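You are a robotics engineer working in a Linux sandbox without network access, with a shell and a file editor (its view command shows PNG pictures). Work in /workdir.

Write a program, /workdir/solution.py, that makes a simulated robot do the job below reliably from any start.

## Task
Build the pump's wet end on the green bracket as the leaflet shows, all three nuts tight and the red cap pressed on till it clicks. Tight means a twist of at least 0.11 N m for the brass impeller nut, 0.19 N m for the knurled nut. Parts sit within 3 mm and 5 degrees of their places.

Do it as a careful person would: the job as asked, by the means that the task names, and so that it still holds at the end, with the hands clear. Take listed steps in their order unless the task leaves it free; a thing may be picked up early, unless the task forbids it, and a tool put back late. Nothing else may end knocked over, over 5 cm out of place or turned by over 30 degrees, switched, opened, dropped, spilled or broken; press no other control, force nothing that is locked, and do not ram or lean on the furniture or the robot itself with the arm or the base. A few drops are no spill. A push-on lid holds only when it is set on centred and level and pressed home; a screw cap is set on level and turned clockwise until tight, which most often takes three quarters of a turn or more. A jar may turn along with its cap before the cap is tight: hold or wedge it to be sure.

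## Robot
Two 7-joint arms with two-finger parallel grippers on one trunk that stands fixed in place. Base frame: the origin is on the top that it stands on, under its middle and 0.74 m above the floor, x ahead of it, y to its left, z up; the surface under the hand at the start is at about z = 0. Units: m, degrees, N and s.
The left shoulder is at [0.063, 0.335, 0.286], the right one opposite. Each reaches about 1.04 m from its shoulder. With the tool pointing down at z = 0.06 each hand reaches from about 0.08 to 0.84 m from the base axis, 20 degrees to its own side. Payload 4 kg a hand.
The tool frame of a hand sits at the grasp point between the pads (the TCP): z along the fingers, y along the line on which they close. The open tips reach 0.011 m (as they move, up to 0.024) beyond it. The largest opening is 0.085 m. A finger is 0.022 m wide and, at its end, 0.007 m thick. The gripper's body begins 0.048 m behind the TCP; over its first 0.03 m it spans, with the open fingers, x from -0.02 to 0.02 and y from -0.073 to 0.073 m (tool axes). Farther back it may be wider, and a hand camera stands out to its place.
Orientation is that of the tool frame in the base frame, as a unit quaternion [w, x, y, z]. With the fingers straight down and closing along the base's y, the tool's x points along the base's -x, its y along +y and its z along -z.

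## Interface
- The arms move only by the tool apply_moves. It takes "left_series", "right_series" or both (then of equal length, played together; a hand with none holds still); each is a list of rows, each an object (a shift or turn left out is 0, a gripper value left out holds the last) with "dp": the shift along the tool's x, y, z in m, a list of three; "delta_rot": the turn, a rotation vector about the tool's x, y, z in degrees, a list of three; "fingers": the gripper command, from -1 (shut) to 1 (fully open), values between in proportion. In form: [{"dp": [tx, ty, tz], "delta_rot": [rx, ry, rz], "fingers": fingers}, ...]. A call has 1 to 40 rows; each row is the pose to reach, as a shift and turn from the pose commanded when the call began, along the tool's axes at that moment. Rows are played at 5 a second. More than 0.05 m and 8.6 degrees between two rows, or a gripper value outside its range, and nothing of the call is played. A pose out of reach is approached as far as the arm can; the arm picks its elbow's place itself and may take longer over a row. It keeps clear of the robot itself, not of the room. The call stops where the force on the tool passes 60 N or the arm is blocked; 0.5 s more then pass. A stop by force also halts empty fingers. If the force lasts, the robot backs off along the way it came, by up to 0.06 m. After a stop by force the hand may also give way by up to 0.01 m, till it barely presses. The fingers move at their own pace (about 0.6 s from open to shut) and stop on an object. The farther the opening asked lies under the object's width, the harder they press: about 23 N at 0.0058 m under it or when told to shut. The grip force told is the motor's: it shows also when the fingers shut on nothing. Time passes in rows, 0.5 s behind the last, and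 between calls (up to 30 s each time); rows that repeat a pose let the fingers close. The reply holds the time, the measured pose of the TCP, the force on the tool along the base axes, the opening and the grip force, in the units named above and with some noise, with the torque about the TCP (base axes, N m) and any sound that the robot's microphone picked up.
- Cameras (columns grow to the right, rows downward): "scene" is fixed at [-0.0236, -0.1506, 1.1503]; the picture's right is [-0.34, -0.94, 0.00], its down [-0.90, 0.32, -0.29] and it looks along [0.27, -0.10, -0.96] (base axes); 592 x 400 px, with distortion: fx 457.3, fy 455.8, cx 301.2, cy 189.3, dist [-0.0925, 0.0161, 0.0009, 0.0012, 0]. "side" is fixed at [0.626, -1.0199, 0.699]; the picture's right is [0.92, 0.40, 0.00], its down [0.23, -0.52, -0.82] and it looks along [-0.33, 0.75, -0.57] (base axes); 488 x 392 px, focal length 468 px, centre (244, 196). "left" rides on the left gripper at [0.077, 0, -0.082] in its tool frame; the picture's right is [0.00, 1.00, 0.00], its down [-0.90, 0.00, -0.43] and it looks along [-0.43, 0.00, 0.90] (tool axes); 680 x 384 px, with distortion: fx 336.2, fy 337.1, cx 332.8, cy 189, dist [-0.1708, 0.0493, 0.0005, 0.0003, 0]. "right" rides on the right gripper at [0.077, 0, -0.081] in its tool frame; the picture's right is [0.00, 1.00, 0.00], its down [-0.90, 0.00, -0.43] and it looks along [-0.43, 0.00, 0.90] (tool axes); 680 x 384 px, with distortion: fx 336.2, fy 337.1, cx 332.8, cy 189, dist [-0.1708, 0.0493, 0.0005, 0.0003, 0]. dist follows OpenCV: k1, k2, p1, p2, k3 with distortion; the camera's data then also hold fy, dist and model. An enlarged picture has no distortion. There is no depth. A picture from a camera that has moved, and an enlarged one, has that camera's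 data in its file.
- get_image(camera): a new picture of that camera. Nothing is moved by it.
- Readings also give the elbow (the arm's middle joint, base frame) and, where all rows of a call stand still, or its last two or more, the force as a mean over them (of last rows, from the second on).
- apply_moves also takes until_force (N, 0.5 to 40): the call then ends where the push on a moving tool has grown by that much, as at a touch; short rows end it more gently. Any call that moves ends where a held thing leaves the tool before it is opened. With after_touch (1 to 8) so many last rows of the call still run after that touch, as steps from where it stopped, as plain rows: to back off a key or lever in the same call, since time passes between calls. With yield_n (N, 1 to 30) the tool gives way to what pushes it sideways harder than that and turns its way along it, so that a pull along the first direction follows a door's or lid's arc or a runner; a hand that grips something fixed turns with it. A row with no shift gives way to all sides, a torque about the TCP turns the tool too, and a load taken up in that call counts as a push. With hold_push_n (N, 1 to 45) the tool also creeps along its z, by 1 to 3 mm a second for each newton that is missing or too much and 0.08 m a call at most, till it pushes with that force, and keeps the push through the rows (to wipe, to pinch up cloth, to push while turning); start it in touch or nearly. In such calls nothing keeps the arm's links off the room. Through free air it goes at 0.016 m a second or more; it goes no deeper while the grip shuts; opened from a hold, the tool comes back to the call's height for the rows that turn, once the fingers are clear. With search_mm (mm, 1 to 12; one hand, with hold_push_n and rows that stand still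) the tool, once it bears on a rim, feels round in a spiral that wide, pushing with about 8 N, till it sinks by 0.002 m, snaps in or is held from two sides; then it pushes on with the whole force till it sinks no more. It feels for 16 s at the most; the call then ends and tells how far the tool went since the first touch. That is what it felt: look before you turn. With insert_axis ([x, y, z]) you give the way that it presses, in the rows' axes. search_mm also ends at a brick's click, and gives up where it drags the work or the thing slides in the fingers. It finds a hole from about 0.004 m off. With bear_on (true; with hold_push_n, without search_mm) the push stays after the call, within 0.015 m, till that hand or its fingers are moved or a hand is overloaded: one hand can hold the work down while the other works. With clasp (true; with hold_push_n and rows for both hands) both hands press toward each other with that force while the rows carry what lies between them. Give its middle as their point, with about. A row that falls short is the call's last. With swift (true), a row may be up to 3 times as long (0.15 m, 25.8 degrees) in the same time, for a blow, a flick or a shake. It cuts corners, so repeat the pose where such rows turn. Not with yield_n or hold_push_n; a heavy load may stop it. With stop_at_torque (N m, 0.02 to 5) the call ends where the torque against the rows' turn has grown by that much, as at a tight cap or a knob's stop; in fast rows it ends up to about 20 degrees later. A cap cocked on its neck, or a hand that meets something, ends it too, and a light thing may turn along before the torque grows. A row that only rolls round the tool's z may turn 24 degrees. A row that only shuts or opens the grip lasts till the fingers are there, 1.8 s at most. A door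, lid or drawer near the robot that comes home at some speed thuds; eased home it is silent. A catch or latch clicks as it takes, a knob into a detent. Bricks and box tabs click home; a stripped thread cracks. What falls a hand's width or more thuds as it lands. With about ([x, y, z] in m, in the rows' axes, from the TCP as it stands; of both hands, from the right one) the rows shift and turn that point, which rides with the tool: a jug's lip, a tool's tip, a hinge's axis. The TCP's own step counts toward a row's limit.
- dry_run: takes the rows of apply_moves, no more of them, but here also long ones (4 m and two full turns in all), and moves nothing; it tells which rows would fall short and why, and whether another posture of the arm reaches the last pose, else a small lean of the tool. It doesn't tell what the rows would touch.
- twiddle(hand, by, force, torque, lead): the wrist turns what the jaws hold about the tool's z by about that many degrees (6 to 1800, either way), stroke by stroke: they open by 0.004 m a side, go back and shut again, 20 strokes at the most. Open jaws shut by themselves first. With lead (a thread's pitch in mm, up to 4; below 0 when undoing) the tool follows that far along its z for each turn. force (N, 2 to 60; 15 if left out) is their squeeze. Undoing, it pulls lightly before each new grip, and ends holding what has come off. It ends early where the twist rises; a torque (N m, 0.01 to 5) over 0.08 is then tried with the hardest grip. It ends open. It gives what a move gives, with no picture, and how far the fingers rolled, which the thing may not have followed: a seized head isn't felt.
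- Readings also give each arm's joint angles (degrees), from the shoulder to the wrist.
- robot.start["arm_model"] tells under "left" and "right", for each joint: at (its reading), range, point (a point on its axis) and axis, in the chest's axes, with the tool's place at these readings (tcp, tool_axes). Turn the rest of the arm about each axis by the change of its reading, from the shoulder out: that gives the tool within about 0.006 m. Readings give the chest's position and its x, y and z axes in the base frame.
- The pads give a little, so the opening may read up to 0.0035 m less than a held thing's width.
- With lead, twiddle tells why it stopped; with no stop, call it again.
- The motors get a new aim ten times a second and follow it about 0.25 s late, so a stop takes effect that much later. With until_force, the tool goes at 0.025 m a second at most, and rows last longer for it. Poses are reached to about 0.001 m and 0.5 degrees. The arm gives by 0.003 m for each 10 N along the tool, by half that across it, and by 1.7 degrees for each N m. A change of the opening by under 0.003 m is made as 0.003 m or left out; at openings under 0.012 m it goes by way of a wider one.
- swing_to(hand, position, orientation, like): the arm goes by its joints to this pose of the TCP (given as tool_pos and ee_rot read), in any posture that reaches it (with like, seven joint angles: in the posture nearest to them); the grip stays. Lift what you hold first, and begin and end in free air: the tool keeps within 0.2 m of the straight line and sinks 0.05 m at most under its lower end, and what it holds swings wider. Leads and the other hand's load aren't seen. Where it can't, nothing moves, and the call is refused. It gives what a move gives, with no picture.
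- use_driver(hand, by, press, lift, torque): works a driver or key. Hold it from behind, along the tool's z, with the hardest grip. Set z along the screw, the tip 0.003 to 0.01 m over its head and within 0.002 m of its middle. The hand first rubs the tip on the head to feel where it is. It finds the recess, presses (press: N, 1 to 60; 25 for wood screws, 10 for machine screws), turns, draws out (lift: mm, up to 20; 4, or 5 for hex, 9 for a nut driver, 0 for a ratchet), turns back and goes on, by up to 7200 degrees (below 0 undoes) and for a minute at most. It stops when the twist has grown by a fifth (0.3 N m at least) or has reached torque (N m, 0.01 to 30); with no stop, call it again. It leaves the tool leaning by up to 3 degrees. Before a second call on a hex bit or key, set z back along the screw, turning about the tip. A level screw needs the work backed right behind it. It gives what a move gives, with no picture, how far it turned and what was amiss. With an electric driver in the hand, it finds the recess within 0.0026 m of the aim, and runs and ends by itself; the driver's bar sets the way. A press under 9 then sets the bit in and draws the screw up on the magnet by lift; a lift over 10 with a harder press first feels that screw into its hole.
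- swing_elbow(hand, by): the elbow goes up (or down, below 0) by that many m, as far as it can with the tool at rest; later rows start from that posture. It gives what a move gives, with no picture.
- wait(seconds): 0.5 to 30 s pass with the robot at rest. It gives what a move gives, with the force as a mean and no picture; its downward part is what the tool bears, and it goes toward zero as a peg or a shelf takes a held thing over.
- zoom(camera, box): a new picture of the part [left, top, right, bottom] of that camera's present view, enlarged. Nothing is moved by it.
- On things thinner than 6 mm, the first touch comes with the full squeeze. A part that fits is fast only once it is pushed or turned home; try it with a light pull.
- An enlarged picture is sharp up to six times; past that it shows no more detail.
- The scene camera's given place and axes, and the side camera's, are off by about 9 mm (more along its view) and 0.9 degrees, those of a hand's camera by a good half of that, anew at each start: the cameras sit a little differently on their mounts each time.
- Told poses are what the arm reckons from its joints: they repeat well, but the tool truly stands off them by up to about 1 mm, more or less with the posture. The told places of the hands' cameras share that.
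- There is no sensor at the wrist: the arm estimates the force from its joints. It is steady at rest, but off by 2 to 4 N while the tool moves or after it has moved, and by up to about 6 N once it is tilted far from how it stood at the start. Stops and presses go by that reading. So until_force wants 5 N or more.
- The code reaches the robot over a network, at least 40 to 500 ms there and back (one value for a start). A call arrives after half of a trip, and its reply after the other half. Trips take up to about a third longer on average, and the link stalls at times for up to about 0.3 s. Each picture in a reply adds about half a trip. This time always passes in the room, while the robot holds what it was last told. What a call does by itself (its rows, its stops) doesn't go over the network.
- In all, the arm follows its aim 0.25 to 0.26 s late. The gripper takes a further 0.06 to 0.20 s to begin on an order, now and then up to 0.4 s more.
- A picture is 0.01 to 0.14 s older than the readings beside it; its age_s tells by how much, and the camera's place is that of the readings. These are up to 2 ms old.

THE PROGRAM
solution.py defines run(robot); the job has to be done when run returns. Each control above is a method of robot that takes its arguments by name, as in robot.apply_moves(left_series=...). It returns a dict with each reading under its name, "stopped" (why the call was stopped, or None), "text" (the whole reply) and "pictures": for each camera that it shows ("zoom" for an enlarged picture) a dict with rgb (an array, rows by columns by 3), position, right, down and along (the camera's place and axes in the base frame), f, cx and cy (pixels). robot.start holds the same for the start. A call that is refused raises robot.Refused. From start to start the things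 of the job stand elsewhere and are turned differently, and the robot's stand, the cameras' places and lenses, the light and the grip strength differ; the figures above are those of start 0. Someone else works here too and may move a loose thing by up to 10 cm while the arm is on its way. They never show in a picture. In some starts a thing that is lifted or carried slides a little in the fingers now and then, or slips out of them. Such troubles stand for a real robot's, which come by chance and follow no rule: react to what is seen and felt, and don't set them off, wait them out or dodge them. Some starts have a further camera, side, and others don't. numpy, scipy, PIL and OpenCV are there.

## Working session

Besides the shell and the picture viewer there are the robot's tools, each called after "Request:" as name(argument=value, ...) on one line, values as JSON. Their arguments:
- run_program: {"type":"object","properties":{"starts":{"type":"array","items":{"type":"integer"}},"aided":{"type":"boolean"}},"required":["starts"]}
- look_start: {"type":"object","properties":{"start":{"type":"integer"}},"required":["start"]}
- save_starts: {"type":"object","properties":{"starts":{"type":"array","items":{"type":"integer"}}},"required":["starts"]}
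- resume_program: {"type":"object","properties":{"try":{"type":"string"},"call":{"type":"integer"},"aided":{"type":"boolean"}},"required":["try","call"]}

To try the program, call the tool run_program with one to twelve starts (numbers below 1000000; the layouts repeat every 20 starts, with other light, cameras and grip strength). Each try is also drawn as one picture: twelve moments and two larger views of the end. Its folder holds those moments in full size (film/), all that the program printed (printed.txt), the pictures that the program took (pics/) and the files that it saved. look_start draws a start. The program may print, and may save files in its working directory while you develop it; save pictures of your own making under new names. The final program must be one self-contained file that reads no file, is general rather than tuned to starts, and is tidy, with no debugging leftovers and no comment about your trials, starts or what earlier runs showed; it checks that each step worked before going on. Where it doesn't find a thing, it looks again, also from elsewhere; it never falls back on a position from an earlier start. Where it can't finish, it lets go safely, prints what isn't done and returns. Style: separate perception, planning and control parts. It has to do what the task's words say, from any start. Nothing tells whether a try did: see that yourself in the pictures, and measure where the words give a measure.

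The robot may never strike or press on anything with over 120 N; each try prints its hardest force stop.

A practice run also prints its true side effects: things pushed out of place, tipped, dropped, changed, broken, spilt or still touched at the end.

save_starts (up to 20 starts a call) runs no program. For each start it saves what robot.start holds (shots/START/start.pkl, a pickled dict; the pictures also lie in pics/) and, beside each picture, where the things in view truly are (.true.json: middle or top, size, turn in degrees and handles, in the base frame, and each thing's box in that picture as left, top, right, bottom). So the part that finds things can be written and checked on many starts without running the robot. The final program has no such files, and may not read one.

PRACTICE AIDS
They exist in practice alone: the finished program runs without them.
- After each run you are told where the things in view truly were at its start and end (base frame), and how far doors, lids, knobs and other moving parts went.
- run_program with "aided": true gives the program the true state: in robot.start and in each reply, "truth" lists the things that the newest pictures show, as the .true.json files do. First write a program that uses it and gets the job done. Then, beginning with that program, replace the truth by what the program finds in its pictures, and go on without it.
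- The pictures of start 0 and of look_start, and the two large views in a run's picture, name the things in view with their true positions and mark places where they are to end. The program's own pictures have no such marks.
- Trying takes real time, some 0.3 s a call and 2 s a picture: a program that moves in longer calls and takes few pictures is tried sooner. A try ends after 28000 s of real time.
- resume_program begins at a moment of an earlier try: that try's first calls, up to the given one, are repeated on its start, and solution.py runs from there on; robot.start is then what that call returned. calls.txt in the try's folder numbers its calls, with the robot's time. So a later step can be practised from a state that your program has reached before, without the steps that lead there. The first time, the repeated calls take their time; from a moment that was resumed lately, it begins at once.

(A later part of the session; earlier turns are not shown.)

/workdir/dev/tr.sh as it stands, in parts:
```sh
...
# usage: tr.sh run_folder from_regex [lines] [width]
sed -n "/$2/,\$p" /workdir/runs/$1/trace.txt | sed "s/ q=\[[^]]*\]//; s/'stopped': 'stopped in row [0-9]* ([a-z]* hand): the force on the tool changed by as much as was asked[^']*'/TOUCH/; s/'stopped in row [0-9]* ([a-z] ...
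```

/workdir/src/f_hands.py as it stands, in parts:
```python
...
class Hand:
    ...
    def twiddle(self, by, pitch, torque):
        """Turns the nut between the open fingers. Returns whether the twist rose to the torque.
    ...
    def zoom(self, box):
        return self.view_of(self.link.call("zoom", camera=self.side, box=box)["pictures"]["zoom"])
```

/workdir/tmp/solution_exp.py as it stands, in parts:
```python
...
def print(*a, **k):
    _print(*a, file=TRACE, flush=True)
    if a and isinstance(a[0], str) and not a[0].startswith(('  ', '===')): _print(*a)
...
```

```bash
cd /workdir && for f in runs/03[4-7]_*/trace.txt runs/04[23]_*/trace.txt; do echo -n "$(echo $f | cut -d/ -f2) "; grep -a "seated brass" $f | tail -1 | sed 's/.*s=\([0-9.]*\) off \(.*\)/\1 \2/' | tr -d '\n'; echo -n "  "; awk '/=== step 8/,/=== step 9/' $f | grep -a twidd | sed -e "s/.*'torque': \([0-9.]*\).* w=\([0-9.]*\) .*{\(.*\)'fingers rolled': \([0-9.]*\).*/\1:\4:\3/" -e "s/'stopped': 'the twist.*/R/" -e "s/'stopped': 'it turns.*/H/" | tr '\n' ' '; echo; done | cut -c1-220
```

```text
034_start77   
035_start60 0.53 [-0.1, 0.0, -0.2]  | true-est [0.8, 0.3, 0.0] tilt 0  0.13:900.0: 0.13:900.0: 0.13:175.0:R 0.19:1.0:R 
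036_start72 0.61 [-0.1, -0.1, 0.6]  | true-est [-0.2, 1.1, 0.4] tilt 0  0.13:900.0: 0.13:900.0: 0.13:148.0:R 0.19:2.0:R 
036_start73 0.51 [-0.1, 0.1, 0.4]  | true-est [0.2, 0.1, -0.2] tilt 0  0.13:900.0: 0.13:900.0: 0.13:188.0:R 0.19:2.0:R 
036_start74 0.54 [-0.1, 0.1, -0.6]  | true-est [0.4, 2.1, 0.4] tilt 0  0.13:900.0: 0.13:850.0: 0.13:197.0:R 0.19:1.0:R 
036_start75 0.61 [-0.0, -0.1, 0.2]  | true-est [-0.6, 1.0, 0.1] tilt 0  0.13:900.0: 0.13:900.0: 0.13:206.0:R 0.19:0.0:R 
036_start76 0.61 [-0.1, -0.1, 0.8]  | true-est [0.8, 0.4, 0.3] tilt 0  0.13:900.0: 0.13:900.0: 0.13:167.0:R 0.19:2.0:R 
036_start78 0.51 [-0.1, -0.0, -0.3]  | true-est [-0.2, 1.0, 0.0] tilt 0  0.13:900.0: 0.13:900.0: 0.13:156.0:H 0.13:2.0:R 0.19:2.0:R 
036_start79 0.57 [-0.1, -0.1, -0.1]  | true-est [0.5, -0.3, 0.0] tilt 0  0.13:900.0: 0.13:900.0: 0.13:203.0:R 0.19:17.0:R 
036_start80 0.61 [0.2, 0.2, 0.6]  | true-est [1.2, 0.8, -0.7] tilt 0  0.13:900.0: 0.13:900.0: 0.13:170.0:R 0.19:41.0:R 
037_start82 0.66 [-0.2, 0.0, -0.0]  | true-est [-0.5, -0.8, 0.9] tilt 0  0.13:900.0: 0.13:900.0: 0.13:172.0:R 0.19:2.0:R 
037_start83 0.57 [-0.0, 0.1, 0.5]  | true-est [-0.7, -0.9, 0.4] tilt 0  0.13:900.0: 0.13:812.0:R 0.19:18.0:R 
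037_start85 0.57 [0.0, -0.1, 0.6]  | true-est [0.3, 0.2, 0.4] tilt 0  0.13:900.0: 0.13:900.0: 0.13:168.0:R 0.19:2.0:R 
037_start86 0.59 [-0.0, -0.2, 1.0]  | true-est [-0.0, -0.7, 0.1] tilt 0  0.13:900.0: 0.13:812.0:R 0.19:37.0:R 
042_start101 0.62 [0.0, -0.0, 0.6]  | true-est [-0.3, 0.5, -0.8] tilt 0  0.13:900.0: 0.13:900.0: 0.13:169.0:R 0.19:41.0:R 
042_start105 0.63 [0.1, -0.1, 0.2]  | true-est [-0.2, 0.0, -0.2] tilt 0  0.13:900.0: 0.13:900.0: 0.13:160.0:R 0.19:48.0:R 
042_start108 0.57 [0.0, -0.0, 0.0]  | true-est [0.2, 0.3, 1.0] tilt 0  0.13:900.0: 0.13:900.0: 0.13:167.0:R 0.19:2.0:R 
042_start110 0.60 [-0.0, -0.1, 0.3]  | true-est [0.0, 0.5, 0.7] tilt 0  0.13:900.0: 0.13:900.0: 0.13:172.0:R 0.19:2.0:R 
042_start113 0.53 [-0.2, 0.1, 0.3]  | true-est [0.6, -0.2, -0.0] tilt 0  0.13:900.0: 0.13:900.0: 0.13:157.0:R 0.19:48.0:R 
042_start119 0.58 [-0.0, -0.0, 0.2]  | true-est [0.0, -0.2, -0.3] tilt 0  0.13:900.0: 0.13:810.0:R 0.19:60.0: 0.13:60.0: 0.13:98.0:R 0.19:1.0:R 
043_start122 0.58 [-0.1, 0.3, 0.2]  | true-est [-0.8, -0.5, 0.7] tilt 0  0.13:900.0: 0.13:900.0: 0.13:172.0:R 0.19:1.0:R 
043_start124 0.54 [0.1, 0.0, 0.4]  | true-est [1.3, -0.0, 0.5] tilt 0  0.13:900.0: 0.13:900.0: 0.13:172.0:R 0.19:2.0:R 
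043_start126 0.60 [-0.1, 0.1, 0.0]  | true-est [-0.0, 0.6, 0.3] tilt 0  0.13:900.0: 0.13:900.0: 0.13:194.0:R 0.19:2.0:R 
043_start127 0.56 [-0.0, -0.0, 0.5]  | true-est [0.4, -0.0, 0.4] tilt 0  0.13:900.0: 0.13:900.0: 0.13:167.0:R 0.19:2.0:R 
043_start130 0.62 [0.1, -0.2, -0.1]  | true-est [-0.7, -0.8, -0.2] tilt 0  0.13:900.0: 0.13:900.0: 0.13:206.0:R 0.19:2.0:R 
043_start131 0.60 [-0.1, -0.1, 0.5]  | true-est [-0.1, -0.5, 0.4] tilt 0  0.13:900.0: 0.13:900.0: 0.13:167.0:R 0.19:2.0:R 
043_start135 0.61 [0.1, -0.1, 0.2]  | true-est [-0.3, 0.2, 0.9] tilt 0  0.13:900.0: 0.13:900.0: 0.13:172.0:R 0.19:2.0:R 
043_start137 0.64 [-0.1, -0.1, 0.3]  | true-est [0.0, 0.0, -0.1] tilt 0  0.13:900.0: 0.13:817.0:R 0.19:60.0: 0.13:60.0: 0.13:64.0:H 0.13:2.0:R 0.19:1.0:R 
```

```bash
cd /workdir && for s in 83 86; do awk '/=== step 8/,/=== step 9/' runs/037_start$s/trace.txt | tail -14 | sed -e "s/'force': 15, //" -e "s/the twist at the wrist rose to the torque asked for/ROSE/" | cut -c1-250; done; cat > solution.py <<'E'
import numpy as np
def run(robot):
    s = min(('left', 'right'), key=lambda s: robot.start[s + '_tool_pos'][2])
    def turn():
        T = robot.get_image(camera=s)['truth']; T = T['things'] if isinstance(T, dict) else T
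        return [(t['foot_top_z'][0], t['yaw']) for t in T if 'brass' in t['name']]
    print(turn())
    for tq in (0.11, 0.11, 0.11, 0.11, 0.11, 0.13, 0.13, 0.19, 0.19):
        r = robot.twiddle(hand=s, by=60.0, force=15, torque=tq, lead=1.25)
        print(tq, (r['stopped'] or '')[:30], r.get('fingers rolled'), r[s + '_grip_width'], r[s + '_joint angles'][6], turn())
        q = r[s + '_joint angles'][6]
        if q < -20:
            robot.apply_moves(**{s + '_series': [{'delta_rot': [0, 0, -20.0 * i]} for i in range(1, 4 if q > -90 else 7)]})
E
```

```text
  #324 t=529.6 twidd l n=0 {'by': 900.0, 'torque': 0.13, 'lead': 1.25} p=[320.1, 100.5, 156.2] yaw=60.5 F=[-2.0, 0.5, 0.4] w=25.1 q=[11, 22, -39, 117, 19, 47, 58] {'fingers rolled': 900.0, 'strokes': 6}
  #325 t=530.9 apply l n=3  p=[320.1, 100.5, 156.2] yaw=60.5 F=[-2.2, 0.5, 0.4] w=25.1 q=[11, 22, -39, 117, 19, 47, 58] 
  seated brass nut [320.8, 100.7, 128.2] yaw=-58.9 tilt=0.3 s=0.57 off [0.1, -0.1, 3.3]  | true-est [-0.8, -0.7, 0.5] tilt 0
  #327 t=532.5 apply l n=3  p=[321.2, 100.3, 154.2] yaw=61.0 F=[-3.3, -0.1, 0.8] w=25.1 q=[11, 22, -39, 117, 19, 47, 57] 
  #328 t=533.9 apply l n=4  p=[321.0, 100.8, 154.2] yaw=61.0 F=[-2.8, 0.5, 0.2] w=25.1 q=[11, 22, -39, 117, 19, 47, 57] 
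  #329 t=539.2 apply l n=23  p=[321.0, 100.6, 153.7] yaw=-139.6 F=[0.1, 1.5, 2.1] w=25.1 q=[42, 17, 0, 118, 1, 44, -82] 
  #330 t=540.7 apply l n=4  p=[320.8, 101.2, 153.9] yaw=-118.7 F=[-2.1, -0.1, 0.9] w=25.1 q=[45, 17, 5, 119, -1, 44, -101] 
  #331 t=599.1 twidd l n=0 {'by': 900.0, 'torque': 0.13, 'lead': 1.25} p=[319.9, 99.7, 151.3] yaw=-1.7 F=[-1.4, 0.7, 0.8] w=25.1 q=[1, 28, -55, 117, 31, 50, 107] {'stopped': 'ROSE', 'fingers rolled': 812.0, 'strokes': 6}
  #332 t=604.4 apply l n=23  p=[319.9, 99.1, 151.1] yaw=157.6 F=[0.1, 0.7, 1.0] w=25.1 q=[31, 18, -14, 118, 7, 44, -27] 
  #333 t=605.9 apply l n=4  p=[320.1, 99.7, 151.7] yaw=178.5 F=[-1.1, -1.1, 2.1] w=25.1 q=[35, 18, -9, 118, 5, 44, -45] 
  #334 t=618.5 twidd l n=0 {'by': 60.0, 'torque': 0.19, 'lead': 1.25} p=[320.0, 99.7, 151.4] yaw=153.5 F=[1.9, 0.3, 1.1] w=25.1 q=[30, 18, -15, 118, 7, 44, -23] {'stopped': 'ROSE', 'fingers rolled': 18.0, 'strokes': 2}
  #335 t=620.2 apply l n=5  p=[319.0, 99.4, 180.3] yaw=153.5 F=[-0.7, -0.3, -0.3] w=25.1 q=[29, 15, -15, 116, 6, 49, -21] 
  seated brass nut [320.7, 100.8, 125.4] yaw=-85.6 tilt=0.2 s=0.57 off [-0.0, 0.1, 0.5]  | true-est [-0.7, -0.9, 0.4] tilt 0
=== step 9 inlet cover call 336 real 446
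  #292 t=442.6 apply r n=23  p=[368.1, -125.6, 158.5] yaw=-65.7 F=[-0.2, -0.5, 0.2] w=24.7 q=[17, 21, -21, 113, 10, 47, 70] 
  #293 t=444.0 apply r n=4  p=[368.2, -125.9, 158.1] yaw=-45.3 F=[0.7, 0.5, -0.2] w=24.7 q=[14, 22, -25, 113, 12, 48, 89] 
  #294 t=506.8 twidd r n=0 {'by': 900.0, 'torque': 0.13, 'lead': 1.25} p=[367.6, -126.1, 153.9] yaw=135.2 F=[0.2, 0.4, -0.8] w=24.7 q=[47, 20, 18, 115, -9, 47, -68] {'fingers rolled': 900.0, 'strokes': 6}
  #295 t=508.0 apply r n=3  p=[367.6, -126.1, 153.9] yaw=135.2 F=[0.2, 0.4, -0.7] w=24.7 q=[47, 20, 18, 115, -9, 47, -68] 
  seated brass nut [367.9, -126.1, 128.8] yaw=-43.6 tilt=0.3 s=0.56 off [-0.2, -0.0, 4.2]  | true-est [0.1, -1.0, -0.1] tilt 0
  #297 t=509.4 apply r n=3  p=[367.8, -126.0, 154.9] yaw=136.2 F=[0.3, 0.9, -1.0] w=24.7 q=[47, 20, 18, 114, -9, 47, -68] 
  #298 t=514.7 apply r n=23  p=[368.1, -126.2, 154.7] yaw=-64.4 F=[0.0, 0.9, -0.6] w=24.7 q=[16, 22, -22, 113, 10, 47, 72] 
  #299 t=516.1 apply r n=4  p=[368.0, -126.2, 154.9] yaw=-43.5 F=[0.2, -0.6, -0.7] w=24.7 q=[14, 22, -25, 113, 12, 47, 91] 
  #300 t=574.8 twidd r n=0 {'by': 900.0, 'torque': 0.13, 'lead': 1.25} p=[367.8, -126.2, 151.1] yaw=99.1 F=[-0.2, 0.2, -0.2] w=24.7 q=[53, 21, 26, 115, -13, 46, -100] {'stopped': 'ROSE', 'fingers rolled': 812.0, 'strokes': 6}
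  #301 t=579.2 apply r n=19  p=[368.2, -126.5, 151.7] yaw=-140.6 F=[-0.8, 0.1, 0.2] w=24.7 q=[30, 20, -4, 114, 1, 45, 5] 
  #302 t=593.8 twidd r n=0 {'by': 60.0, 'torque': 0.19, 'lead': 1.25} p=[368.1, -126.3, 151.3] yaw=-146.2 F=[0.3, 0.6, 0.5] w=25.1 q=[30, 20, -3, 114, 1, 45, 0] {'stopped': 'ROSE', 'fingers rolled': 37.0, 'strokes': 2}
  #303 t=595.4 apply r n=5  p=[368.4, -126.7, 180.1] yaw=-146.2 F=[1.3, 0.0, -0.3] w=25.1 q=[30, 17, -4, 112, 1, 50, 0] 
  seated brass nut [368.1, -126.3, 125.7] yaw=-2.5 tilt=0.5 s=0.59 off [-0.0, -0.2, 1.0]  | true-est [-0.0, -0.7, 0.1] tilt 0
=== step 9 inlet cover call 304 real 441
```

Request:
resume_program(try="runs/037_start86", call=302, aided=true)

```text
start 86: the program ran to its end; ended at 700 s after 20 calls; force stops 0; side effects: none; picture: runs/047_start86/film.png
truly, at the start (base frame, m): ceramic seal ring middle [0.27, 0.202, 0.005], turned 166.0 degrees; spring seal middle [0.166, 0.151, 0.008], turned -1.0 degrees; steel seal chamber middle [0.212, 0.093, 0.014], turned -43.0 degrees; impeller middle [0.23, -0.026, 0.011], turned -64.0 degrees; impeller middle [0.052, -0.09, 0.011], turned 121.0 degrees; impeller middle [0.304, 0.007, 0.011], turned 142.0 degrees; diffuser ring middle [0.204, -0.186, 0.013], turned 86.0 degrees; diffuser ring middle [0.469, -0.054, 0.013], turned 78.0 degrees; inlet cover middle [0.692, -0.293, 0.027], turned -19.0 degrees; brass impeller nut middle [0.566, -0.308, 0.008], turned 133.0 degrees; knurled nut middle [0.536, -0.127, 0.009], turned 20.0 degrees; knurled nut middle [0.541, -0.42, 0.009], turned 62.0 degrees; red dust cap middle [0.483, -0.253, 0.008], turned 164.0 degrees; leaflet middle [0.579, 0.084, 0.133], turned -45.0 degrees
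truly, at the end (base frame, m): ceramic seal ring middle [0.368, -0.127, 0.038], turned 170.0 degrees; spring seal middle [0.367, -0.127, 0.051], turned 13.0 degrees; steel seal chamber middle [0.368, -0.127, 0.048], turned 47.0 degrees; impeller middle [0.368, -0.127, 0.07], turned -105.0 degrees; impeller middle [0.368, -0.127, 0.115], turned 134.0 degrees; impeller middle [0.368, -0.127, 0.092], turned 15.0 degrees; diffuser ring middle [0.368, -0.129, 0.092], turned 91.0 degrees; diffuser ring middle [0.368, -0.128, 0.07], turned 44.0 degrees; inlet cover middle [0.692, -0.293, 0.027], turned -19.0 degrees; brass impeller nut middle [0.368, -0.127, 0.134], turned 140.0 degrees; knurled nut middle [0.536, -0.127, 0.009], turned 20.0 degrees; knurled nut middle [0.541, -0.42, 0.009], turned 62.0 degrees; red dust cap middle [0.483, -0.253, 0.008], turned 164.0 degrees; leaflet middle [0.579, 0.084, 0.133], turned -45.0 degrees
[(0.126, -152.0)]
0.11 the twist at the wrist rose to 2.0 0.0277 -2.2 [(0.126, -163.0)]
0.11 the twist at the wrist rose to 1.0 0.0262 -3.6 [(0.126, -172.0)]
0.11 the twist at the wrist rose to 2.0 0.0258 -5.1 [(0.126, -180.0)]
0.11 the twist at the wrist rose to 1.0 0.0247 -6.3 [(0.126, 178.0)]
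0.11 the twist at the wrist rose to 2.0 0.0247 -8.9 [(0.126, 176.0)]
0.13 the twist at the wrist rose to 2.0 0.0247 -11.3 [(0.126, 173.0)]
0.13 the twist at the wrist rose to 2.0 0.0247 -15.4 [(0.126, 168.0)]
0.19 the twist at the wrist rose to 17.0 0.0251 -38.4 [(0.126, 143.0)]
0.19 the twist at the wrist rose to 2.0 0.0251 -4.7 [(0.126, 140.0)]
```

Request:
resume_program(try="runs/037_start83", call=334, aided=true)

```text
start 83: the program ran to its end; ended at 731 s after 28 calls; force stops 0; side effects: none; picture: runs/048_start83/film.png
truly, at the start (base frame, m): ceramic seal ring middle [0.456, 0.335, 0.005], turned 121.0 degrees; spring seal middle [0.498, 0.442, 0.008], turned -59.0 degrees; steel seal chamber middle [0.248, 0.34, 0.014], turned 121.0 degrees; impeller middle [0.372, 0.327, 0.011], turned -154.0 degrees; impeller middle [0.182, -0.021, 0.011], turned 35.0 degrees; impeller middle [0.453, 0.204, 0.011], turned 61.0 degrees; diffuser ring middle [0.147, 0.238, 0.013], turned -54.0 degrees; diffuser ring middle [0.31, -0.176, 0.013], turned 176.0 degrees; inlet cover middle [0.217, -0.349, 0.027], turned -174.0 degrees; brass impeller nut middle [0.247, -0.076, 0.008], turned -58.0 degrees; knurled nut middle [0.139, -0.213, 0.009], turned -172.0 degrees; knurled nut middle [0.507, -0.121, 0.009], turned 35.0 degrees; red dust cap middle [0.206, 0.152, 0.008], turned 171.0 degrees; leaflet middle [0.62, 0.151, 0.133], turned -90.0 degrees; diffuser carton middle [0.64, 0.63, 0.06], turned -86.0 degrees
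truly, at the end (base frame, m): ceramic seal ring middle [0.32, 0.1, 0.038], turned -170.0 degrees; spring seal middle [0.32, 0.1, 0.051], turned -35.0 degrees; steel seal chamber middle [0.321, 0.1, 0.048], turned 91.0 degrees; impeller middle [0.32, 0.1, 0.07], turned 149.0 degrees; impeller middle [0.32, 0.1, 0.092], turned 29.0 degrees; impeller middle [0.32, 0.1, 0.114], turned 89.0 degrees; diffuser ring middle [0.32, 0.1, 0.093], turned -89.0 degrees; diffuser ring middle [0.321, 0.1, 0.071], turned 156.0 degrees; inlet cover middle [0.217, -0.349, 0.027], turned -174.0 degrees; brass impeller nut middle [0.32, 0.1, 0.133], turned 70.0 degrees; knurled nut middle [0.139, -0.213, 0.009], turned -172.0 degrees; knurled nut middle [0.507, -0.121, 0.009], turned 35.0 degrees; red dust cap middle [0.206, 0.152, 0.008], turned 171.0 degrees; leaflet middle [0.62, 0.151, 0.133], turned -90.0 degrees
[(0.126, -56.0)]
0.11 the twist at the wrist rose to 1.0 0.0251 -21.1 [(0.126, -58.0)]
0.11 the twist at the wrist rose to 1.0 0.0251 -58.8 [(0.126, -60.0)]
0.11 the twist at the wrist rose to 2.0 0.0251 -87.0 [(0.126, -64.0)]
0.11 the twist at the wrist rose to 2.0 0.0251 -117.2 [(0.126, -66.0)]
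0.11  60.0 0.0274 -125.1 [(0.126, -115.0)]
0.13  60.0 0.0251 -126.2 [(0.126, -172.0)]
0.13  60.0 0.0251 -125.8 [(0.125, 128.0)]
0.19  60.0 0.0251 -127.9 [(0.125, 71.0)]
0.19 the twist at the wrist rose to 2.0 0.0255 -173.5 [(0.125, 70.0)]
```

```bash
cd /workdir && cat > solution.py <<'E'
import numpy as np
DZ = 0.0
def run(robot):
    s = min(('left', 'right'), key=lambda s: robot.start[s + '_tool_pos'][2])
    def turn():
        T = robot.get_image(camera=s)['truth']; T = T['things'] if isinstance(T, dict) else T
        return [(t['foot_top_z'][0], t['yaw'], t['tilt']) for t in T if 'brass' in t['name']] + [max((t['foot_top_z'][1], t['yaw'], t['tilt']) for t in T if t['name'] == 'impeller')]
    def mv(rows, **k):
        r = robot.apply_moves(**{s + '_series': rows}, **k)
        w, x, y, z = r[s + '_ee_rot']
        print(np.round(np.array(r[s + '_tool_pos']) * 1e3, 1).tolist(), round(float(np.degrees(2 * np.arctan2(y, x))), 1), 'F', r[s + '_force'], 'T', r[s + '_ft_torque'], 'w', r[s + '_grip_width'], r[s + '_grip_force'], turn())
    print(robot.start['text'][:900])
    mv([{'dp': [0, 0, -DZ]}] * 3)
    mv([{'fingers': -1}] * 6)
    robot.zoom(camera=s, box=[250, 200, 420, 296])
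    for i in range(12):
        mv([{'delta_rot': [0, 0, 2.5]}, {'delta_rot': [0, 0, 5]}, {'delta_rot': [0, 0, 5]}, {'delta_rot': [0, 0, 5]}])
E
```

```text
(no output)
```

Request:
resume_program(try="runs/037_start83", call=334, aided=true)

```text
start 83: the program ran to its end; ended at 643 s after 29 calls; force stops 0; side effects: we nut is still touched; picture: runs/049_start83/film.png
truly, at the start (base frame, m): ceramic seal ring middle [0.456, 0.335, 0.005], turned 121.0 degrees; spring seal middle [0.498, 0.442, 0.008], turned -59.0 degrees; steel seal chamber middle [0.248, 0.34, 0.014], turned 121.0 degrees; impeller middle [0.372, 0.327, 0.011], turned -154.0 degrees; impeller middle [0.182, -0.021, 0.011], turned 35.0 degrees; impeller middle [0.453, 0.204, 0.011], turned 61.0 degrees; diffuser ring middle [0.147, 0.238, 0.013], turned -54.0 degrees; diffuser ring middle [0.31, -0.176, 0.013], turned 176.0 degrees; inlet cover middle [0.217, -0.349, 0.027], turned -174.0 degrees; brass impeller nut middle [0.247, -0.076, 0.008], turned -58.0 degrees; knurled nut middle [0.139, -0.213, 0.009], turned -172.0 degrees; knurled nut middle [0.507, -0.121, 0.009], turned 35.0 degrees; red dust cap middle [0.206, 0.152, 0.008], turned 171.0 degrees; leaflet middle [0.62, 0.151, 0.133], turned -90.0 degrees; diffuser carton middle [0.64, 0.63, 0.06], turned -86.0 degrees
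truly, at the end (base frame, m): steel seal chamber middle [0.321, 0.1, 0.048], turned 90.0 degrees; impeller middle [0.32, 0.1, 0.115], turned 85.0 degrees; diffuser ring middle [0.319, 0.101, 0.093], turned -89.0 degrees; diffuser ring middle [0.32, 0.1, 0.071], turned 156.0 degrees; inlet cover middle [0.217, -0.349, 0.027], turned -174.0 degrees; brass impeller nut middle [0.32, 0.1, 0.134], turned -116.0 degrees; knurled nut middle [0.139, -0.213, 0.009], turned -172.0 degrees; knurled nut middle [0.507, -0.121, 0.009], turned 35.0 degrees; red dust cap middle [0.206, 0.152, 0.008], turned 171.0 degrees; leaflet middle [0.62, 0.151, 0.133], turned -90.0 degrees
998, 0.1515]
left_ee_rot: [-0.001, 0.973, -0.229, 0.007]
left_force: [1.9, 0.3, 1.1]
left_mean force: [1.75, 0.15, 1.13]
left_ft_torque: [-0.01, 0.27, 0.14]
left_grip_width: 0.0251
left_grip_force: 0.1
left_joint angles: [30.0, 18.3, -14.7, 118.3, 7.3, 43.6, -22.7]
left_elbow: [0.176, 0.27, 0.686]
right_tool_pos: [-0.0175, -0.6201, 0.5]
right_ee_rot: [-0.001, -0.609, 0.793, 0.0]
right_force: [1.6, 1.1, 0.2]
right_mean force: [1.47, 0.89, 0.11]
right_ft_torque: [-0.3, 0.24, 0.07]
right_grip_width: 0.0851
right_grip_force: 0.1
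right_joint angles: [-94.9, 0.1, 10.4, 70.8, 0.0, 109.0, 0.4]
right_elbow: [0.0541, -0.3311, 0.7072]
chest position: [-0.0001, -0.0, 0.2857]
chest axes: [[1.0, 0.0, 0.0], [0.0, 1.0, 0.0], [0.0, 0.0, 1.0]]
fingers rolled: 18.0
strokes: 2
stopped: the twist at the wrist rose to the torque asked for
[319.9, 99.9, 151.5] -26.5 F [1.8, 0.2, 1.3] T [0.01, 0.26, 0.13] w 0.0251 0.1 [(0.126, -56.0, 0), (0.127, 89.0, 3)]
[319.8, 99.8, 151.5] -26.5 F [1.7, 0.0, 1.2] T [0.0, 0.23, 0.14] w 0.016 23.0 [(0.126, -56.0, 0), (0.127, 89.0, 3)]
[319.8, 99.8, 151.5] -31.2 F [0.2, 0.0, 2.4] T [-0.02, 0.16, 0.26] w 0.016 22.4 [(0.126, -60.0, 0), (0.127, 88.0, 3)]
[319.8, 99.8, 151.5] -36.1 F [-1.6, 0.2, 1.8] T [-0.03, -0.09, 0.24] w 0.016 22.5 [(0.126, -65.0, 0), (0.127, 88.0, 3)]
[319.8, 99.7, 151.5] -41.0 F [-1.7, -0.7, 0.5] T [0.04, -0.1, 0.31] w 0.016 23.2 [(0.126, -70.0, 0), (0.127, 88.0, 3)]
[319.8, 99.8, 151.5] -46.0 F [-0.8, -0.1, 1.7] T [-0.1, -0.02, 0.26] w 0.016 22.9 [(0.126, -75.0, 0), (0.127, 87.0, 3)]
[319.8, 99.8, 151.5] -51.1 F [-0.2, -0.6, 1.5] T [0.05, -0.02, 0.3] w 0.016 22.7 [(0.126, -80.0, 0), (0.127, 87.0, 3)]
[319.8, 99.6, 151.4] -55.9 F [-1.2, 0.4, 1.7] T [-0.05, -0.19, 0.1] w 0.016 22.5 [(0.126, -84.0, 0), (0.127, 86.0, 3)]
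[319.7, 99.7, 151.4] -60.8 F [-1.0, 0.2, 1.2] T [-0.07, -0.13, 0.23] w 0.016 22.6 [(0.126, -89.0, 0), (0.127, 86.0, 3)]
[319.7, 99.7, 151.4] -65.8 F [-1.6, 1.2, 2.2] T [-0.22, -0.13, 0.34] w 0.016 23.3 [(0.126, -94.0, 0), (0.127, 86.0, 3)]
[319.7, 99.6, 151.4] -70.8 F [-0.9, 1.5, 0.4] T [-0.27, 0.02, 0.44] w 0.0163 22.8 [(0.126, -98.0, 0), (0.127, 85.0, 3)]
[319.7, 99.6, 151.4] -76.1 F [-0.4, 1.5, 0.8] T [-0.26, 0.06, 0.37] w 0.0167 22.8 [(0.126, -100.0, 0), (0.127, 85.0, 3)]
[319.6, 99.5, 151.3] -81.5 F [-1.6, 0.9, 0.5] T [-0.03, -0.07, 0.09] w 0.016 22.9 [(0.126, -111.0, 0), (0.126, 85.0, 0)]
[319.6, 99.5, 151.3] -86.2 F [-0.9, 1.0, 0.8] T [-0.14, -0.05, 0.12] w 0.016 23.0 [(0.126, -116.0, 0), (0.126, 85.0, 0)]
```

```bash
cd /workdir && wc -l src/*.py && cat src/h_job.py
```

```text
   211 src/a_geometry.py
   268 src/b_catalogue.py
   203 src/c_vision.py
   329 src/d_finding.py
   480 src/e_planning.py
   251 src/f_hands.py
   257 src/g_crew.py
   415 src/h_job.py
  2414 total
# ======================================================================================
# Control: fetching the parts
# ======================================================================================

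class Picker:
    """Takes parts from the bench."""

    def __init__(self, crew, scout):
        self.crew, self.scout, self.room = crew, scout, crew.room

    def fetch(self, kind):
        """Returns a hand that holds a part of this kind as it is to be fitted; till then, it is set down and taken anew."""
        if self.scout.missing(kind) > 0:
            self.search(kind)
        things = self.likely(kind) or [thing for thing in self.room.loose if thing.kind.part is kind]
        for _ in range(4):
            if self.pick_up(things).suits:
                return self.crew.active
            things = [self.set_down(self.crew.active)]
        raise Trouble("it cannot be taken as it has to be fitted")

    def likely(self, kind):
        """The parts of a kind that are worth a try."""
        return self.room.known(kind) or [thing for thing in self.room.loose if thing.kind.part is kind and not thing.doubted]

    def search(self, kind):
        """Looks for a part round the working hand and the bracket, and failing that, takes stock of the whole bench anew."""
        self.room.upset.add(kind)
        self.scout.survey([kind], self.crew.active.pose.p, 0.3, 3)
        self.scout.search_round_bracket(kind)
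        if not self.likely(kind):
            self.crew.go_home(self.crew.active)
            for thing in self.room.loose:
                thing.score = 0.0
            self.scout.survey(PARTS, self.room.bracket.p, 0.34, 14)

    def forget(self, things):
        self.room.loose = [other for other in self.room.loose if all(length(other.pose.p - thing.pose.p) > 0.012 for thing in things)]

    def approach(self, things):
        """Brings a hand over one of the things, for the best grasp that the robot can make; the working hand is preferred."""
        costs = {grasp: grasp.cost for thing in things for grasp in plan_grasps(self.crew.arms, self.room, thing)}
        for _ in range(min(len(costs), 50)):
            grasp = min(costs, key=lambda grasp: costs[grasp] + 12 * (self.crew.hands[grasp.side] is not self.crew.active))
            costs = {other: cost + other.likeness(grasp) for other, cost in costs.items() if other is not grasp}
            hand = self.crew.hands[grasp.side]
            self.scout.calibrate(hand)
            self.crew.engage(hand)
            hand.opening = grasp.opening
            if self.crew.try_to_go(hand, grasp.hover, [grasp.pose]):
                return hand, grasp
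        self.forget(things)
        self.room.misses += [Grasp(thing, "", 0, 0) for thing in things] * 2
        raise Trouble("none is to be seen within reach")

    def spot(self, hand, grasp):
        """Looks what stands under the hovering hand. Returns the grasp, set right by what is seen."""
        thing = grasp.thing
        view = hand.look_at(thing, 10 * MM)
        seen = recognise(view, [thing], 8 * MM, self.room.possible()) or make_out(view, thing)
        self.forget([thing])
        if seen:
            self.scout.enter(seen)
        if not (seen and seen.rests_like(thing)):
            raise Trouble("it is no longer as it was")
        return grasp.adjusted(seen)

    def spot_closely(self, hand, grasp):
        """Looks once more at an upright part that the fingers have come near to."""
        thing = grasp.thing
        if thing.kind in PARTS:
            seen = fit_standing([hand.look_at(thing)], thing.kind, thing.pose)
            if seen.score < 0.55 * min(thing.score, 0.7):
                self.forget([thing])
                raise Trouble("it is no longer as it was")
            thing.pose = seen.pose
        return grasp.adjusted(thing)

    def pick_up(self, things):
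        hand, grasp = self.approach(things)
        try:
            grasp = self.take(hand, self.spot(hand, grasp))
        except Trouble:
            self.room.misses.append(grasp)
            raise
        self.room.misses = [miss for miss in self.room.misses if miss not in self.room.misses_at(grasp.thing)]
        on_the_work = grasp.thing.pose.p[2] > 2 * PLATE_TOP
        hand.move(grasp.pose.shifted(UP * max(HOVER, on_the_work * (SHAFT_TOP + 0.015 - grasp.thing.pose.p[2]))))
        return grasp

    def take(self, hand, grasp):
        """Goes down from over a part and shuts the fingers on it."""
        thing, kind = grasp.thing, grasp.thing.kind
        self.scout.scan(hand, [hand.look()])
        if self.room.clearance(grasp.pose.out(hand.body), thing) < -MM:
            raise Trouble("something stands in the way")
        over = grasp.pose.shifted(UP * (kind.height - kind.grip_level + 0.006))
        hand.descend(over, 2 * MM)
        hand.settle(over, within=0.7 * MM)
        grasp = self.spot_closely(hand, grasp)
        hand.descend(grasp.pose, MM)
        hand.move(hand.aim, rest=1)
        self.spot_closely(hand, grasp)
        hand.set_opening(0)
        self.forget([thing])
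        if abs(hand.width - kind.grip_width) > 4 * MM:
            hand.set_opening(grasp.opening)
            raise Trouble("the fingers missed it")
        hand.held, hand.grip = Thing(kind.part, hand.pose.inverse() @ thing.pose @ kind.attitude), hand.width
        hand.held.pose.p[1] = 0
        return grasp

    def set_down(self, hand):
        """Leaves the held part in a free place, upright if the hand can lean that far."""
        leans = [lean for _, lean in plan_righting(hand.held.pose)]
        if leans[0] > 25:
            self.crew.go_home(hand, 25)
        plan = partial(plan_set_downs, self.crew.arms, hand.side, self.room, hand.held, hand.body)
        goals = (goal for lean in leans for goal in islice(plan(lean), 25))
        goal = next((goal for goal in goals if self.crew.try_to_go(hand, goal.shifted(UP * 0.02), [goal])), None)
        if goal is None:
            raise Trouble("there is no free place to set it down")
        hand.lower(goal.shifted(-UP * 2 * MM), 6, goal.p[2] + 2 * MM, step=0.005)
        thing = at_rest(hand.held.kind, hand.load)
        hand.let_go()
        self.room.loose.append(thing)
        hand.move(hand.aim.shifted(UP * HOVER))
        return thing


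# ======================================================================================
# Control: fitting the parts
# ======================================================================================

OVER_THE_WORK = 0.18        # the height of a hand that looks at the work
SIDES_OF_VIEW = (0, -35, 35, -70)  # turns of that hand; bright steel looks different from each side
LOWEST_TURNING_TIPS = 0.128  # lower than this, fingers that turn a knurled nut would meet the cover's inlet


class Fitter:
    """Puts parts on the bracket and makes them fast."""

    def __init__(self, crew, scout):
        self.crew, self.scout, self.room = crew, scout, crew.room
        self.offers = dict.fromkeys(STEPS, 0)  # how often each step's part has been held over its seat

    def check_load(self, hand):
        """Looks how the part lies in the fingers."""
        seen = fit_held(hand.look_at(Thing(hand.held.kind, hand.load), 8 * MM), hand.held)
        if seen.score < (0.25 if seen.kind.faint else 0.35):
            raise Trouble("it does not lie in the fingers as it should")
        hand.held = seen
        if hand.load.tilt > (4 if seen.kind in NUTS else 9):
            raise Trouble("it lies askew in the fingers")

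    def line_up(self, hand, step):
        """Holds the part just over its shaft or stud. Returns its seat, as measured from there, and the tool's yaw."""
        seat = hand.bracket @ step.seat
        yaw = plan_fitting_yaw(hand.arm, hand.held, seat, hand.bracket)
        if step.kind in NUTS:
            yaw += SIDES_OF_VIEW[self.offers[step] % len(SIDES_OF_VIEW)]
        self.crew.travel(hand, tool_over(hand.held, seat.at_height(step.entry + 0.015), yaw), rest=4)
        self.offers[step] += 1
        self.check_load(hand)
        view = hand.look(hand.bracket.out(box_points((-0.07, -0.05, 0), (0.07, 0.05, SHAFT_TOP))))
        view.cover(hand.load.out(step.kind.hull))
        seat = refit_bracket(view, self.scout.bracket_shape(hand.bracket), hand.bracket) @ step.seat
        hand.settle(tool_over(hand.held, seat.at_height(step.entry + 0.004), yaw))
        return seat, yaw

    def put_on(self, hand, step):
        """Lowers the held part onto its shaft or stud and leaves it there."""
        for _ in range(3):
            seat, yaw = self.line_up(hand, step)
            way = self.start_nut if step.pitch else self.nest if step.kind in CASINGS else self.slide_on
            if way(hand, step, seat, yaw):
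                return
            hand.move(hand.aim.shifted(UP * (step.entry + 0.015 - hand.load.p[2])))
        raise Trouble("it does not go down")

    def slide_on(self, hand, step, seat, yaw):
        """Lowers the part as far as the shaft lets the hand go, and lets it go there. Returns whether it went down."""
        goal = tool_over(hand.held, seat.shifted(-UP * 1.5 * MM), yaw)
        goal = goal.at_height(max(goal.p[2], SHAFT_TOP - PALM_BEHIND_TCP + 1.5 * MM))
        deep_enough = tool_over(hand.held, seat.at_height(step.entry - MM), yaw).p[2] if step.kind is CAP else goal.p[2] + 3.5 * MM
        if not hand.lower(goal, 10, deep_enough):
            hand.feel_about()
            if not hand.lower(hand.pose.at_height(goal.p[2]), 10, deep_enough):
                return False
        hand.let_go()
        return True

    def nest(self, hand, step, seat, yaw):
        """Sets a casing over its spigot and lets it go there. Returns whether it went down."""
        seated = tool_over(hand.held, seat, yaw)
        over = seated.shifted(UP * 6 * MM)
        if not hand.lower(over, 10, over.p[2] + MM):
            return False
        hand.settle(over)
        deep_enough = seated.p[2] + 1.3 * MM
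        if not hand.lower(seated.shifted(-UP * 2 * MM), 8, deep_enough, step=0.004):
            hand.feel_about()
            if hand.pose.p[2] > deep_enough:
                return False
        hand.let_go()
        return True

    def start_nut(self, hand, step, seat, yaw):
        """Presses the nut on its thread and gives it half a turn. Returns whether it went onto the thread."""
        deep_enough = tool_over(hand.held, seat.at_height(step.entry - step.lead_in), yaw).p[2]
        if not hand.lower(tool_over(hand.held, seat, yaw), 7, deep_enough, step=0.004):
            hand.feel_about()
            if hand.pose.p[2] > deep_enough + step.lead_in / 2:
                return False
        axis = Pose(hand.aim.out(hand.held.pose.p))
        hand.follow([axis.nudged([0, 0, 0, 0, 0, -by]) @ axis.inverse() @ hand.aim for by in range(8, 161, 8)], hold_push_n=5)
        if hand.pose.p[2] > deep_enough:
            return False
        hand.let_go()
        return True

    def rise(self, hand):
        hand.move(hand.aim.at_height(max(OVER_THE_WORK, hand.aim.p[2] + 0.02)), rest=4)

    def go_over(self, hand, step, turned=0):
        """Brings the empty hand to where it looks down on a seat."""
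        seat = hand.bracket @ step.seat
        nothing = Thing(step.kind, Pose.tool([0, 0, 0], 0).inverse())
        yaw = plan_fitting_yaw(hand.arm, nothing, seat, hand.bracket) + turned
        hand.opening = min(WIDEST, step.kind.grip_width + 12 * MM)
        self.crew.travel(hand, Pose.tool(seat.at_height(max(OVER_THE_WORK, seat.p[2] + 0.06)).p, yaw), rest=4)

    def look_for(self, hand, step):
        """The part on or over its seat, looked for from several sides; or None."""
        self.rise(hand)
        for turned in SIDES_OF_VIEW:
            self.go_over(hand, step, turned)
            seen = self.examine(hand, step)
            if seen:
                return seen
        return None

    def find(self, hand, step):
        return self.examine(hand, step) or self.look_for(hand, step)

    def examine(self, hand, step):
        """The part as it is seen on or over its seat, or None."""
        seat = hand.bracket @ step.seat
        others = [thing for thing in self.room.built if length(thing.pose.p - seat.p) > MM or thing.kind is not step.kind]
        view = hand.look_at(Thing(step.kind, seat), 0.012)
        seen = fit_seated(view, step.kind, seat, others)
        return seen if is_borne_out(view, seen, 0.16) else None

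    def reach_for_nut(self, hand, step):
        """Sets the open fingers round a nut that is on its thread. Returns how far it stands over its seat."""
        hand.move(hand.aim, rest=2)
        nut = self.find(hand, step)
        if nut is None:
            raise Trouble("it is not on its thread")
        seat = hand.bracket @ step.seat
        gap = nut.pose.p[2] - seat.p[2]
        yaw = hand.pose.yaw + (wrap(nut.pose.yaw - hand.pose.yaw, 60) if step.kind.flats else 0)
        goal = Grasp(Thing(step.kind, seat.at_height(nut.pose.p[2])), hand.side, yaw, 0).pose
        if step.kind is KNURLED_NUT:
            lowest = LOWEST_TURNING_TIPS + tip_reach(step.kind.grip_width) + np.clip(gap, 0, 2.5 * MM)
            goal = goal.at_height(max(goal.p[2], lowest))
        if hand.pose.p[2] > goal.p[2] + 4 * MM:
            hand.move(goal.at_height(hand.aim.p[2]))
            hand.descend(goal, 2 * MM)
        hand.settle(goal, within=0.6 * MM)
        return gap

    def run_down(self, hand, step):
        """Turns a nut of the cover down till it nearly bears; any farther, and alone, it would tip the cover."""
        for _ in range(6):
            by = 360 * (self.reach_for_nut(hand, step) - 0.6 * MM) / (step.pitch * MM)
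            if by < 90 or hand.twiddle(min(by, 900), step.pitch, 1.15 * step.torque) or by <= 900:
                return
        raise Trouble("it does not run down")

    def tighten(self, hand, step):
        """Turns a nut till it twice withstands more twist than it has to."""
        for _ in range(7):
            by = 360 * self.reach_for_nut(hand, step) / (step.pitch * MM)
            if hand.twiddle(np.clip(by + 360, 360, 900), step.pitch, 1.15 * step.torque):
                if any(hand.twiddle(60, step.pitch, factor * step.torque) for factor in (1.7, 1.15)):
                    return
        raise Trouble("it does not get tight")

    def clamp_cover(self):
        """Tightens the cover's nuts. If one gets tight too high up, the other has tipped the cover and is eased off."""
        hand = self.crew.active
        for step, other in (COVER_NUTS[::-1], COVER_NUTS):
            self.go_over(hand, step)
            self.tighten(hand, step)
            self.rise(hand)
            nut = self.find(hand, step)
            if nut and nut.pose.p[2] > step.seat.p[2] + 2 * MM:
                self.go_over(hand, other)
                self.reach_for_nut(hand, other)
                hand.twiddle(-400, -other.pitch, 5 * other.torque)
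                raise Trouble("the cover is not level")

    def press_home(self, hand, step):
        """Presses the cap down with the nearly shut fingers, till it clicks."""
        seat = hand.bracket @ step.seat
        over = Pose.tool(seat.at_height(step.entry + CAP.height + 0.006 + tip_reach(0)).p, hand.pose.yaw)
        hand.move(over)
        hand.set_opening(0.016)
        for _ in range(3):
            hand.feel(over.shifted(-UP * 0.036), 38, step=0.002)
            hand.follow(straight(hand.aim, over))
            if hand.link.has_heard("snap", "click"):
                hand.set_opening(WIDEST)
                return
        raise Trouble("it does not click")


# ======================================================================================
# Control: the job
# ======================================================================================

ATTEMPTS = 30


def is_seated(seen, step):
    return bool(seen) and seen.pose.p[2] < step.seat.p[2] + 2.8 * MM


class Job:
    """Goes through the steps of the leaflet."""

    def __init__(self, robot):
        self.crew = Crew(robot)
        self.scout, self.room = Scout(self.crew), self.crew.room
        self.picker, self.fitter = Picker(self.crew, self.scout), Fitter(self.crew, self.scout)

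    def persist(self, name, action):
        """Tries an action till it works, getting clear after each failure."""
        for _ in range(ATTEMPTS):
            try:
                return action()
            except Trouble as trouble:
                print(f"Trouble with the {name}: {trouble}.")
                self.get_clear()
        raise Trouble(f"the {name} could not be managed")

    def get_clear(self):
        """Lifts the working hand away from what it was at, and sets down what it holds."""
        hand = self.crew.active
        if hand:
            with suppress(Trouble):
                if not hand.held and hand.opening < 0.02:
                    hand.set_opening(0.03)
                way = straight(hand.aim, hand.aim.at_height(max(hand.aim.p[2] + 0.02, 0.2)), 0.025)
                hand.follow([hand.aim, *takewhile(lambda pose: box_gaps(pose.out(hand.body), *STAND_PLATE).min() > 0, way)])
                if hand.aim.p[2] > 0.19 and abs(hand.angles[6]) > 170:
                    hand.unwind()
                if hand.held:
                    self.picker.set_down(hand)

    def prepare(self):
        self.scout.map_bench()
        self.persist("survey", lambda: self.scout.survey(PARTS, self.room.bracket.p, HOME_HEIGHT, 8))

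    def do(self, step):
        self.persist(step.kind.name, partial(self.fit, step))
        if step is COVER_NUTS[-1]:
            self.persist("knurled nuts", self.fitter.clamp_cover)

    def fit(self, step):
        """Gets a part onto its seat, unless an earlier attempt has left it there, and makes it fast."""
        fitter = self.fitter
        if not (fitter.offers[step] and self.scout.missing(step.kind) > 0 and self.is_in_place(step)):
            hand = self.picker.fetch(step.kind)
            self.crew.link.sounds = ""
            fitter.put_on(hand, step)
        hand = self.crew.active
        if step.kind is CAP:
            fitter.press_home(hand, step)
        elif step.kind is BRASS_NUT:
            fitter.tighten(hand, step)
        elif step.kind is KNURLED_NUT:
            fitter.run_down(hand, step)
        fitter.rise(hand)
        if step.kind is not KNURLED_NUT and not is_seated(fitter.find(hand, step), step):
            raise Trouble("it is not to be seen on its seat")
        self.room.built.append(Thing(step.kind, hand.bracket @ step.seat))

    def is_in_place(self, step):
        """Whether the part is found on its seat or ready to be driven there. One that has stuck counts as loose again."""
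        seen = self.fitter.look_for(self.crew.active, step)
        if seen and not (step.pitch or step.kind is CAP or is_seated(seen, step)):
            self.room.loose.append(replace(seen, pose=Pose.upright(seen.pose.p, seen.pose.yaw)))
            return False
        return bool(seen)

    def stand_clear(self):
        self.get_clear()
        if self.crew.active:
            with suppress(Trouble):
                self.crew.go_home(self.crew.active)


def run(robot):
    job, left = Job(robot), list(STEPS)
    try:
        job.prepare()
        while left:
            job.do(left[0])
            left.pop(0)
    except Trouble as trouble:
        print(f"Stopping: {trouble}.")
    job.stand_clear()
    print("Not done: " + ", ".join(step.kind.name for step in left) + "." if left else "The wet end is built.")
```

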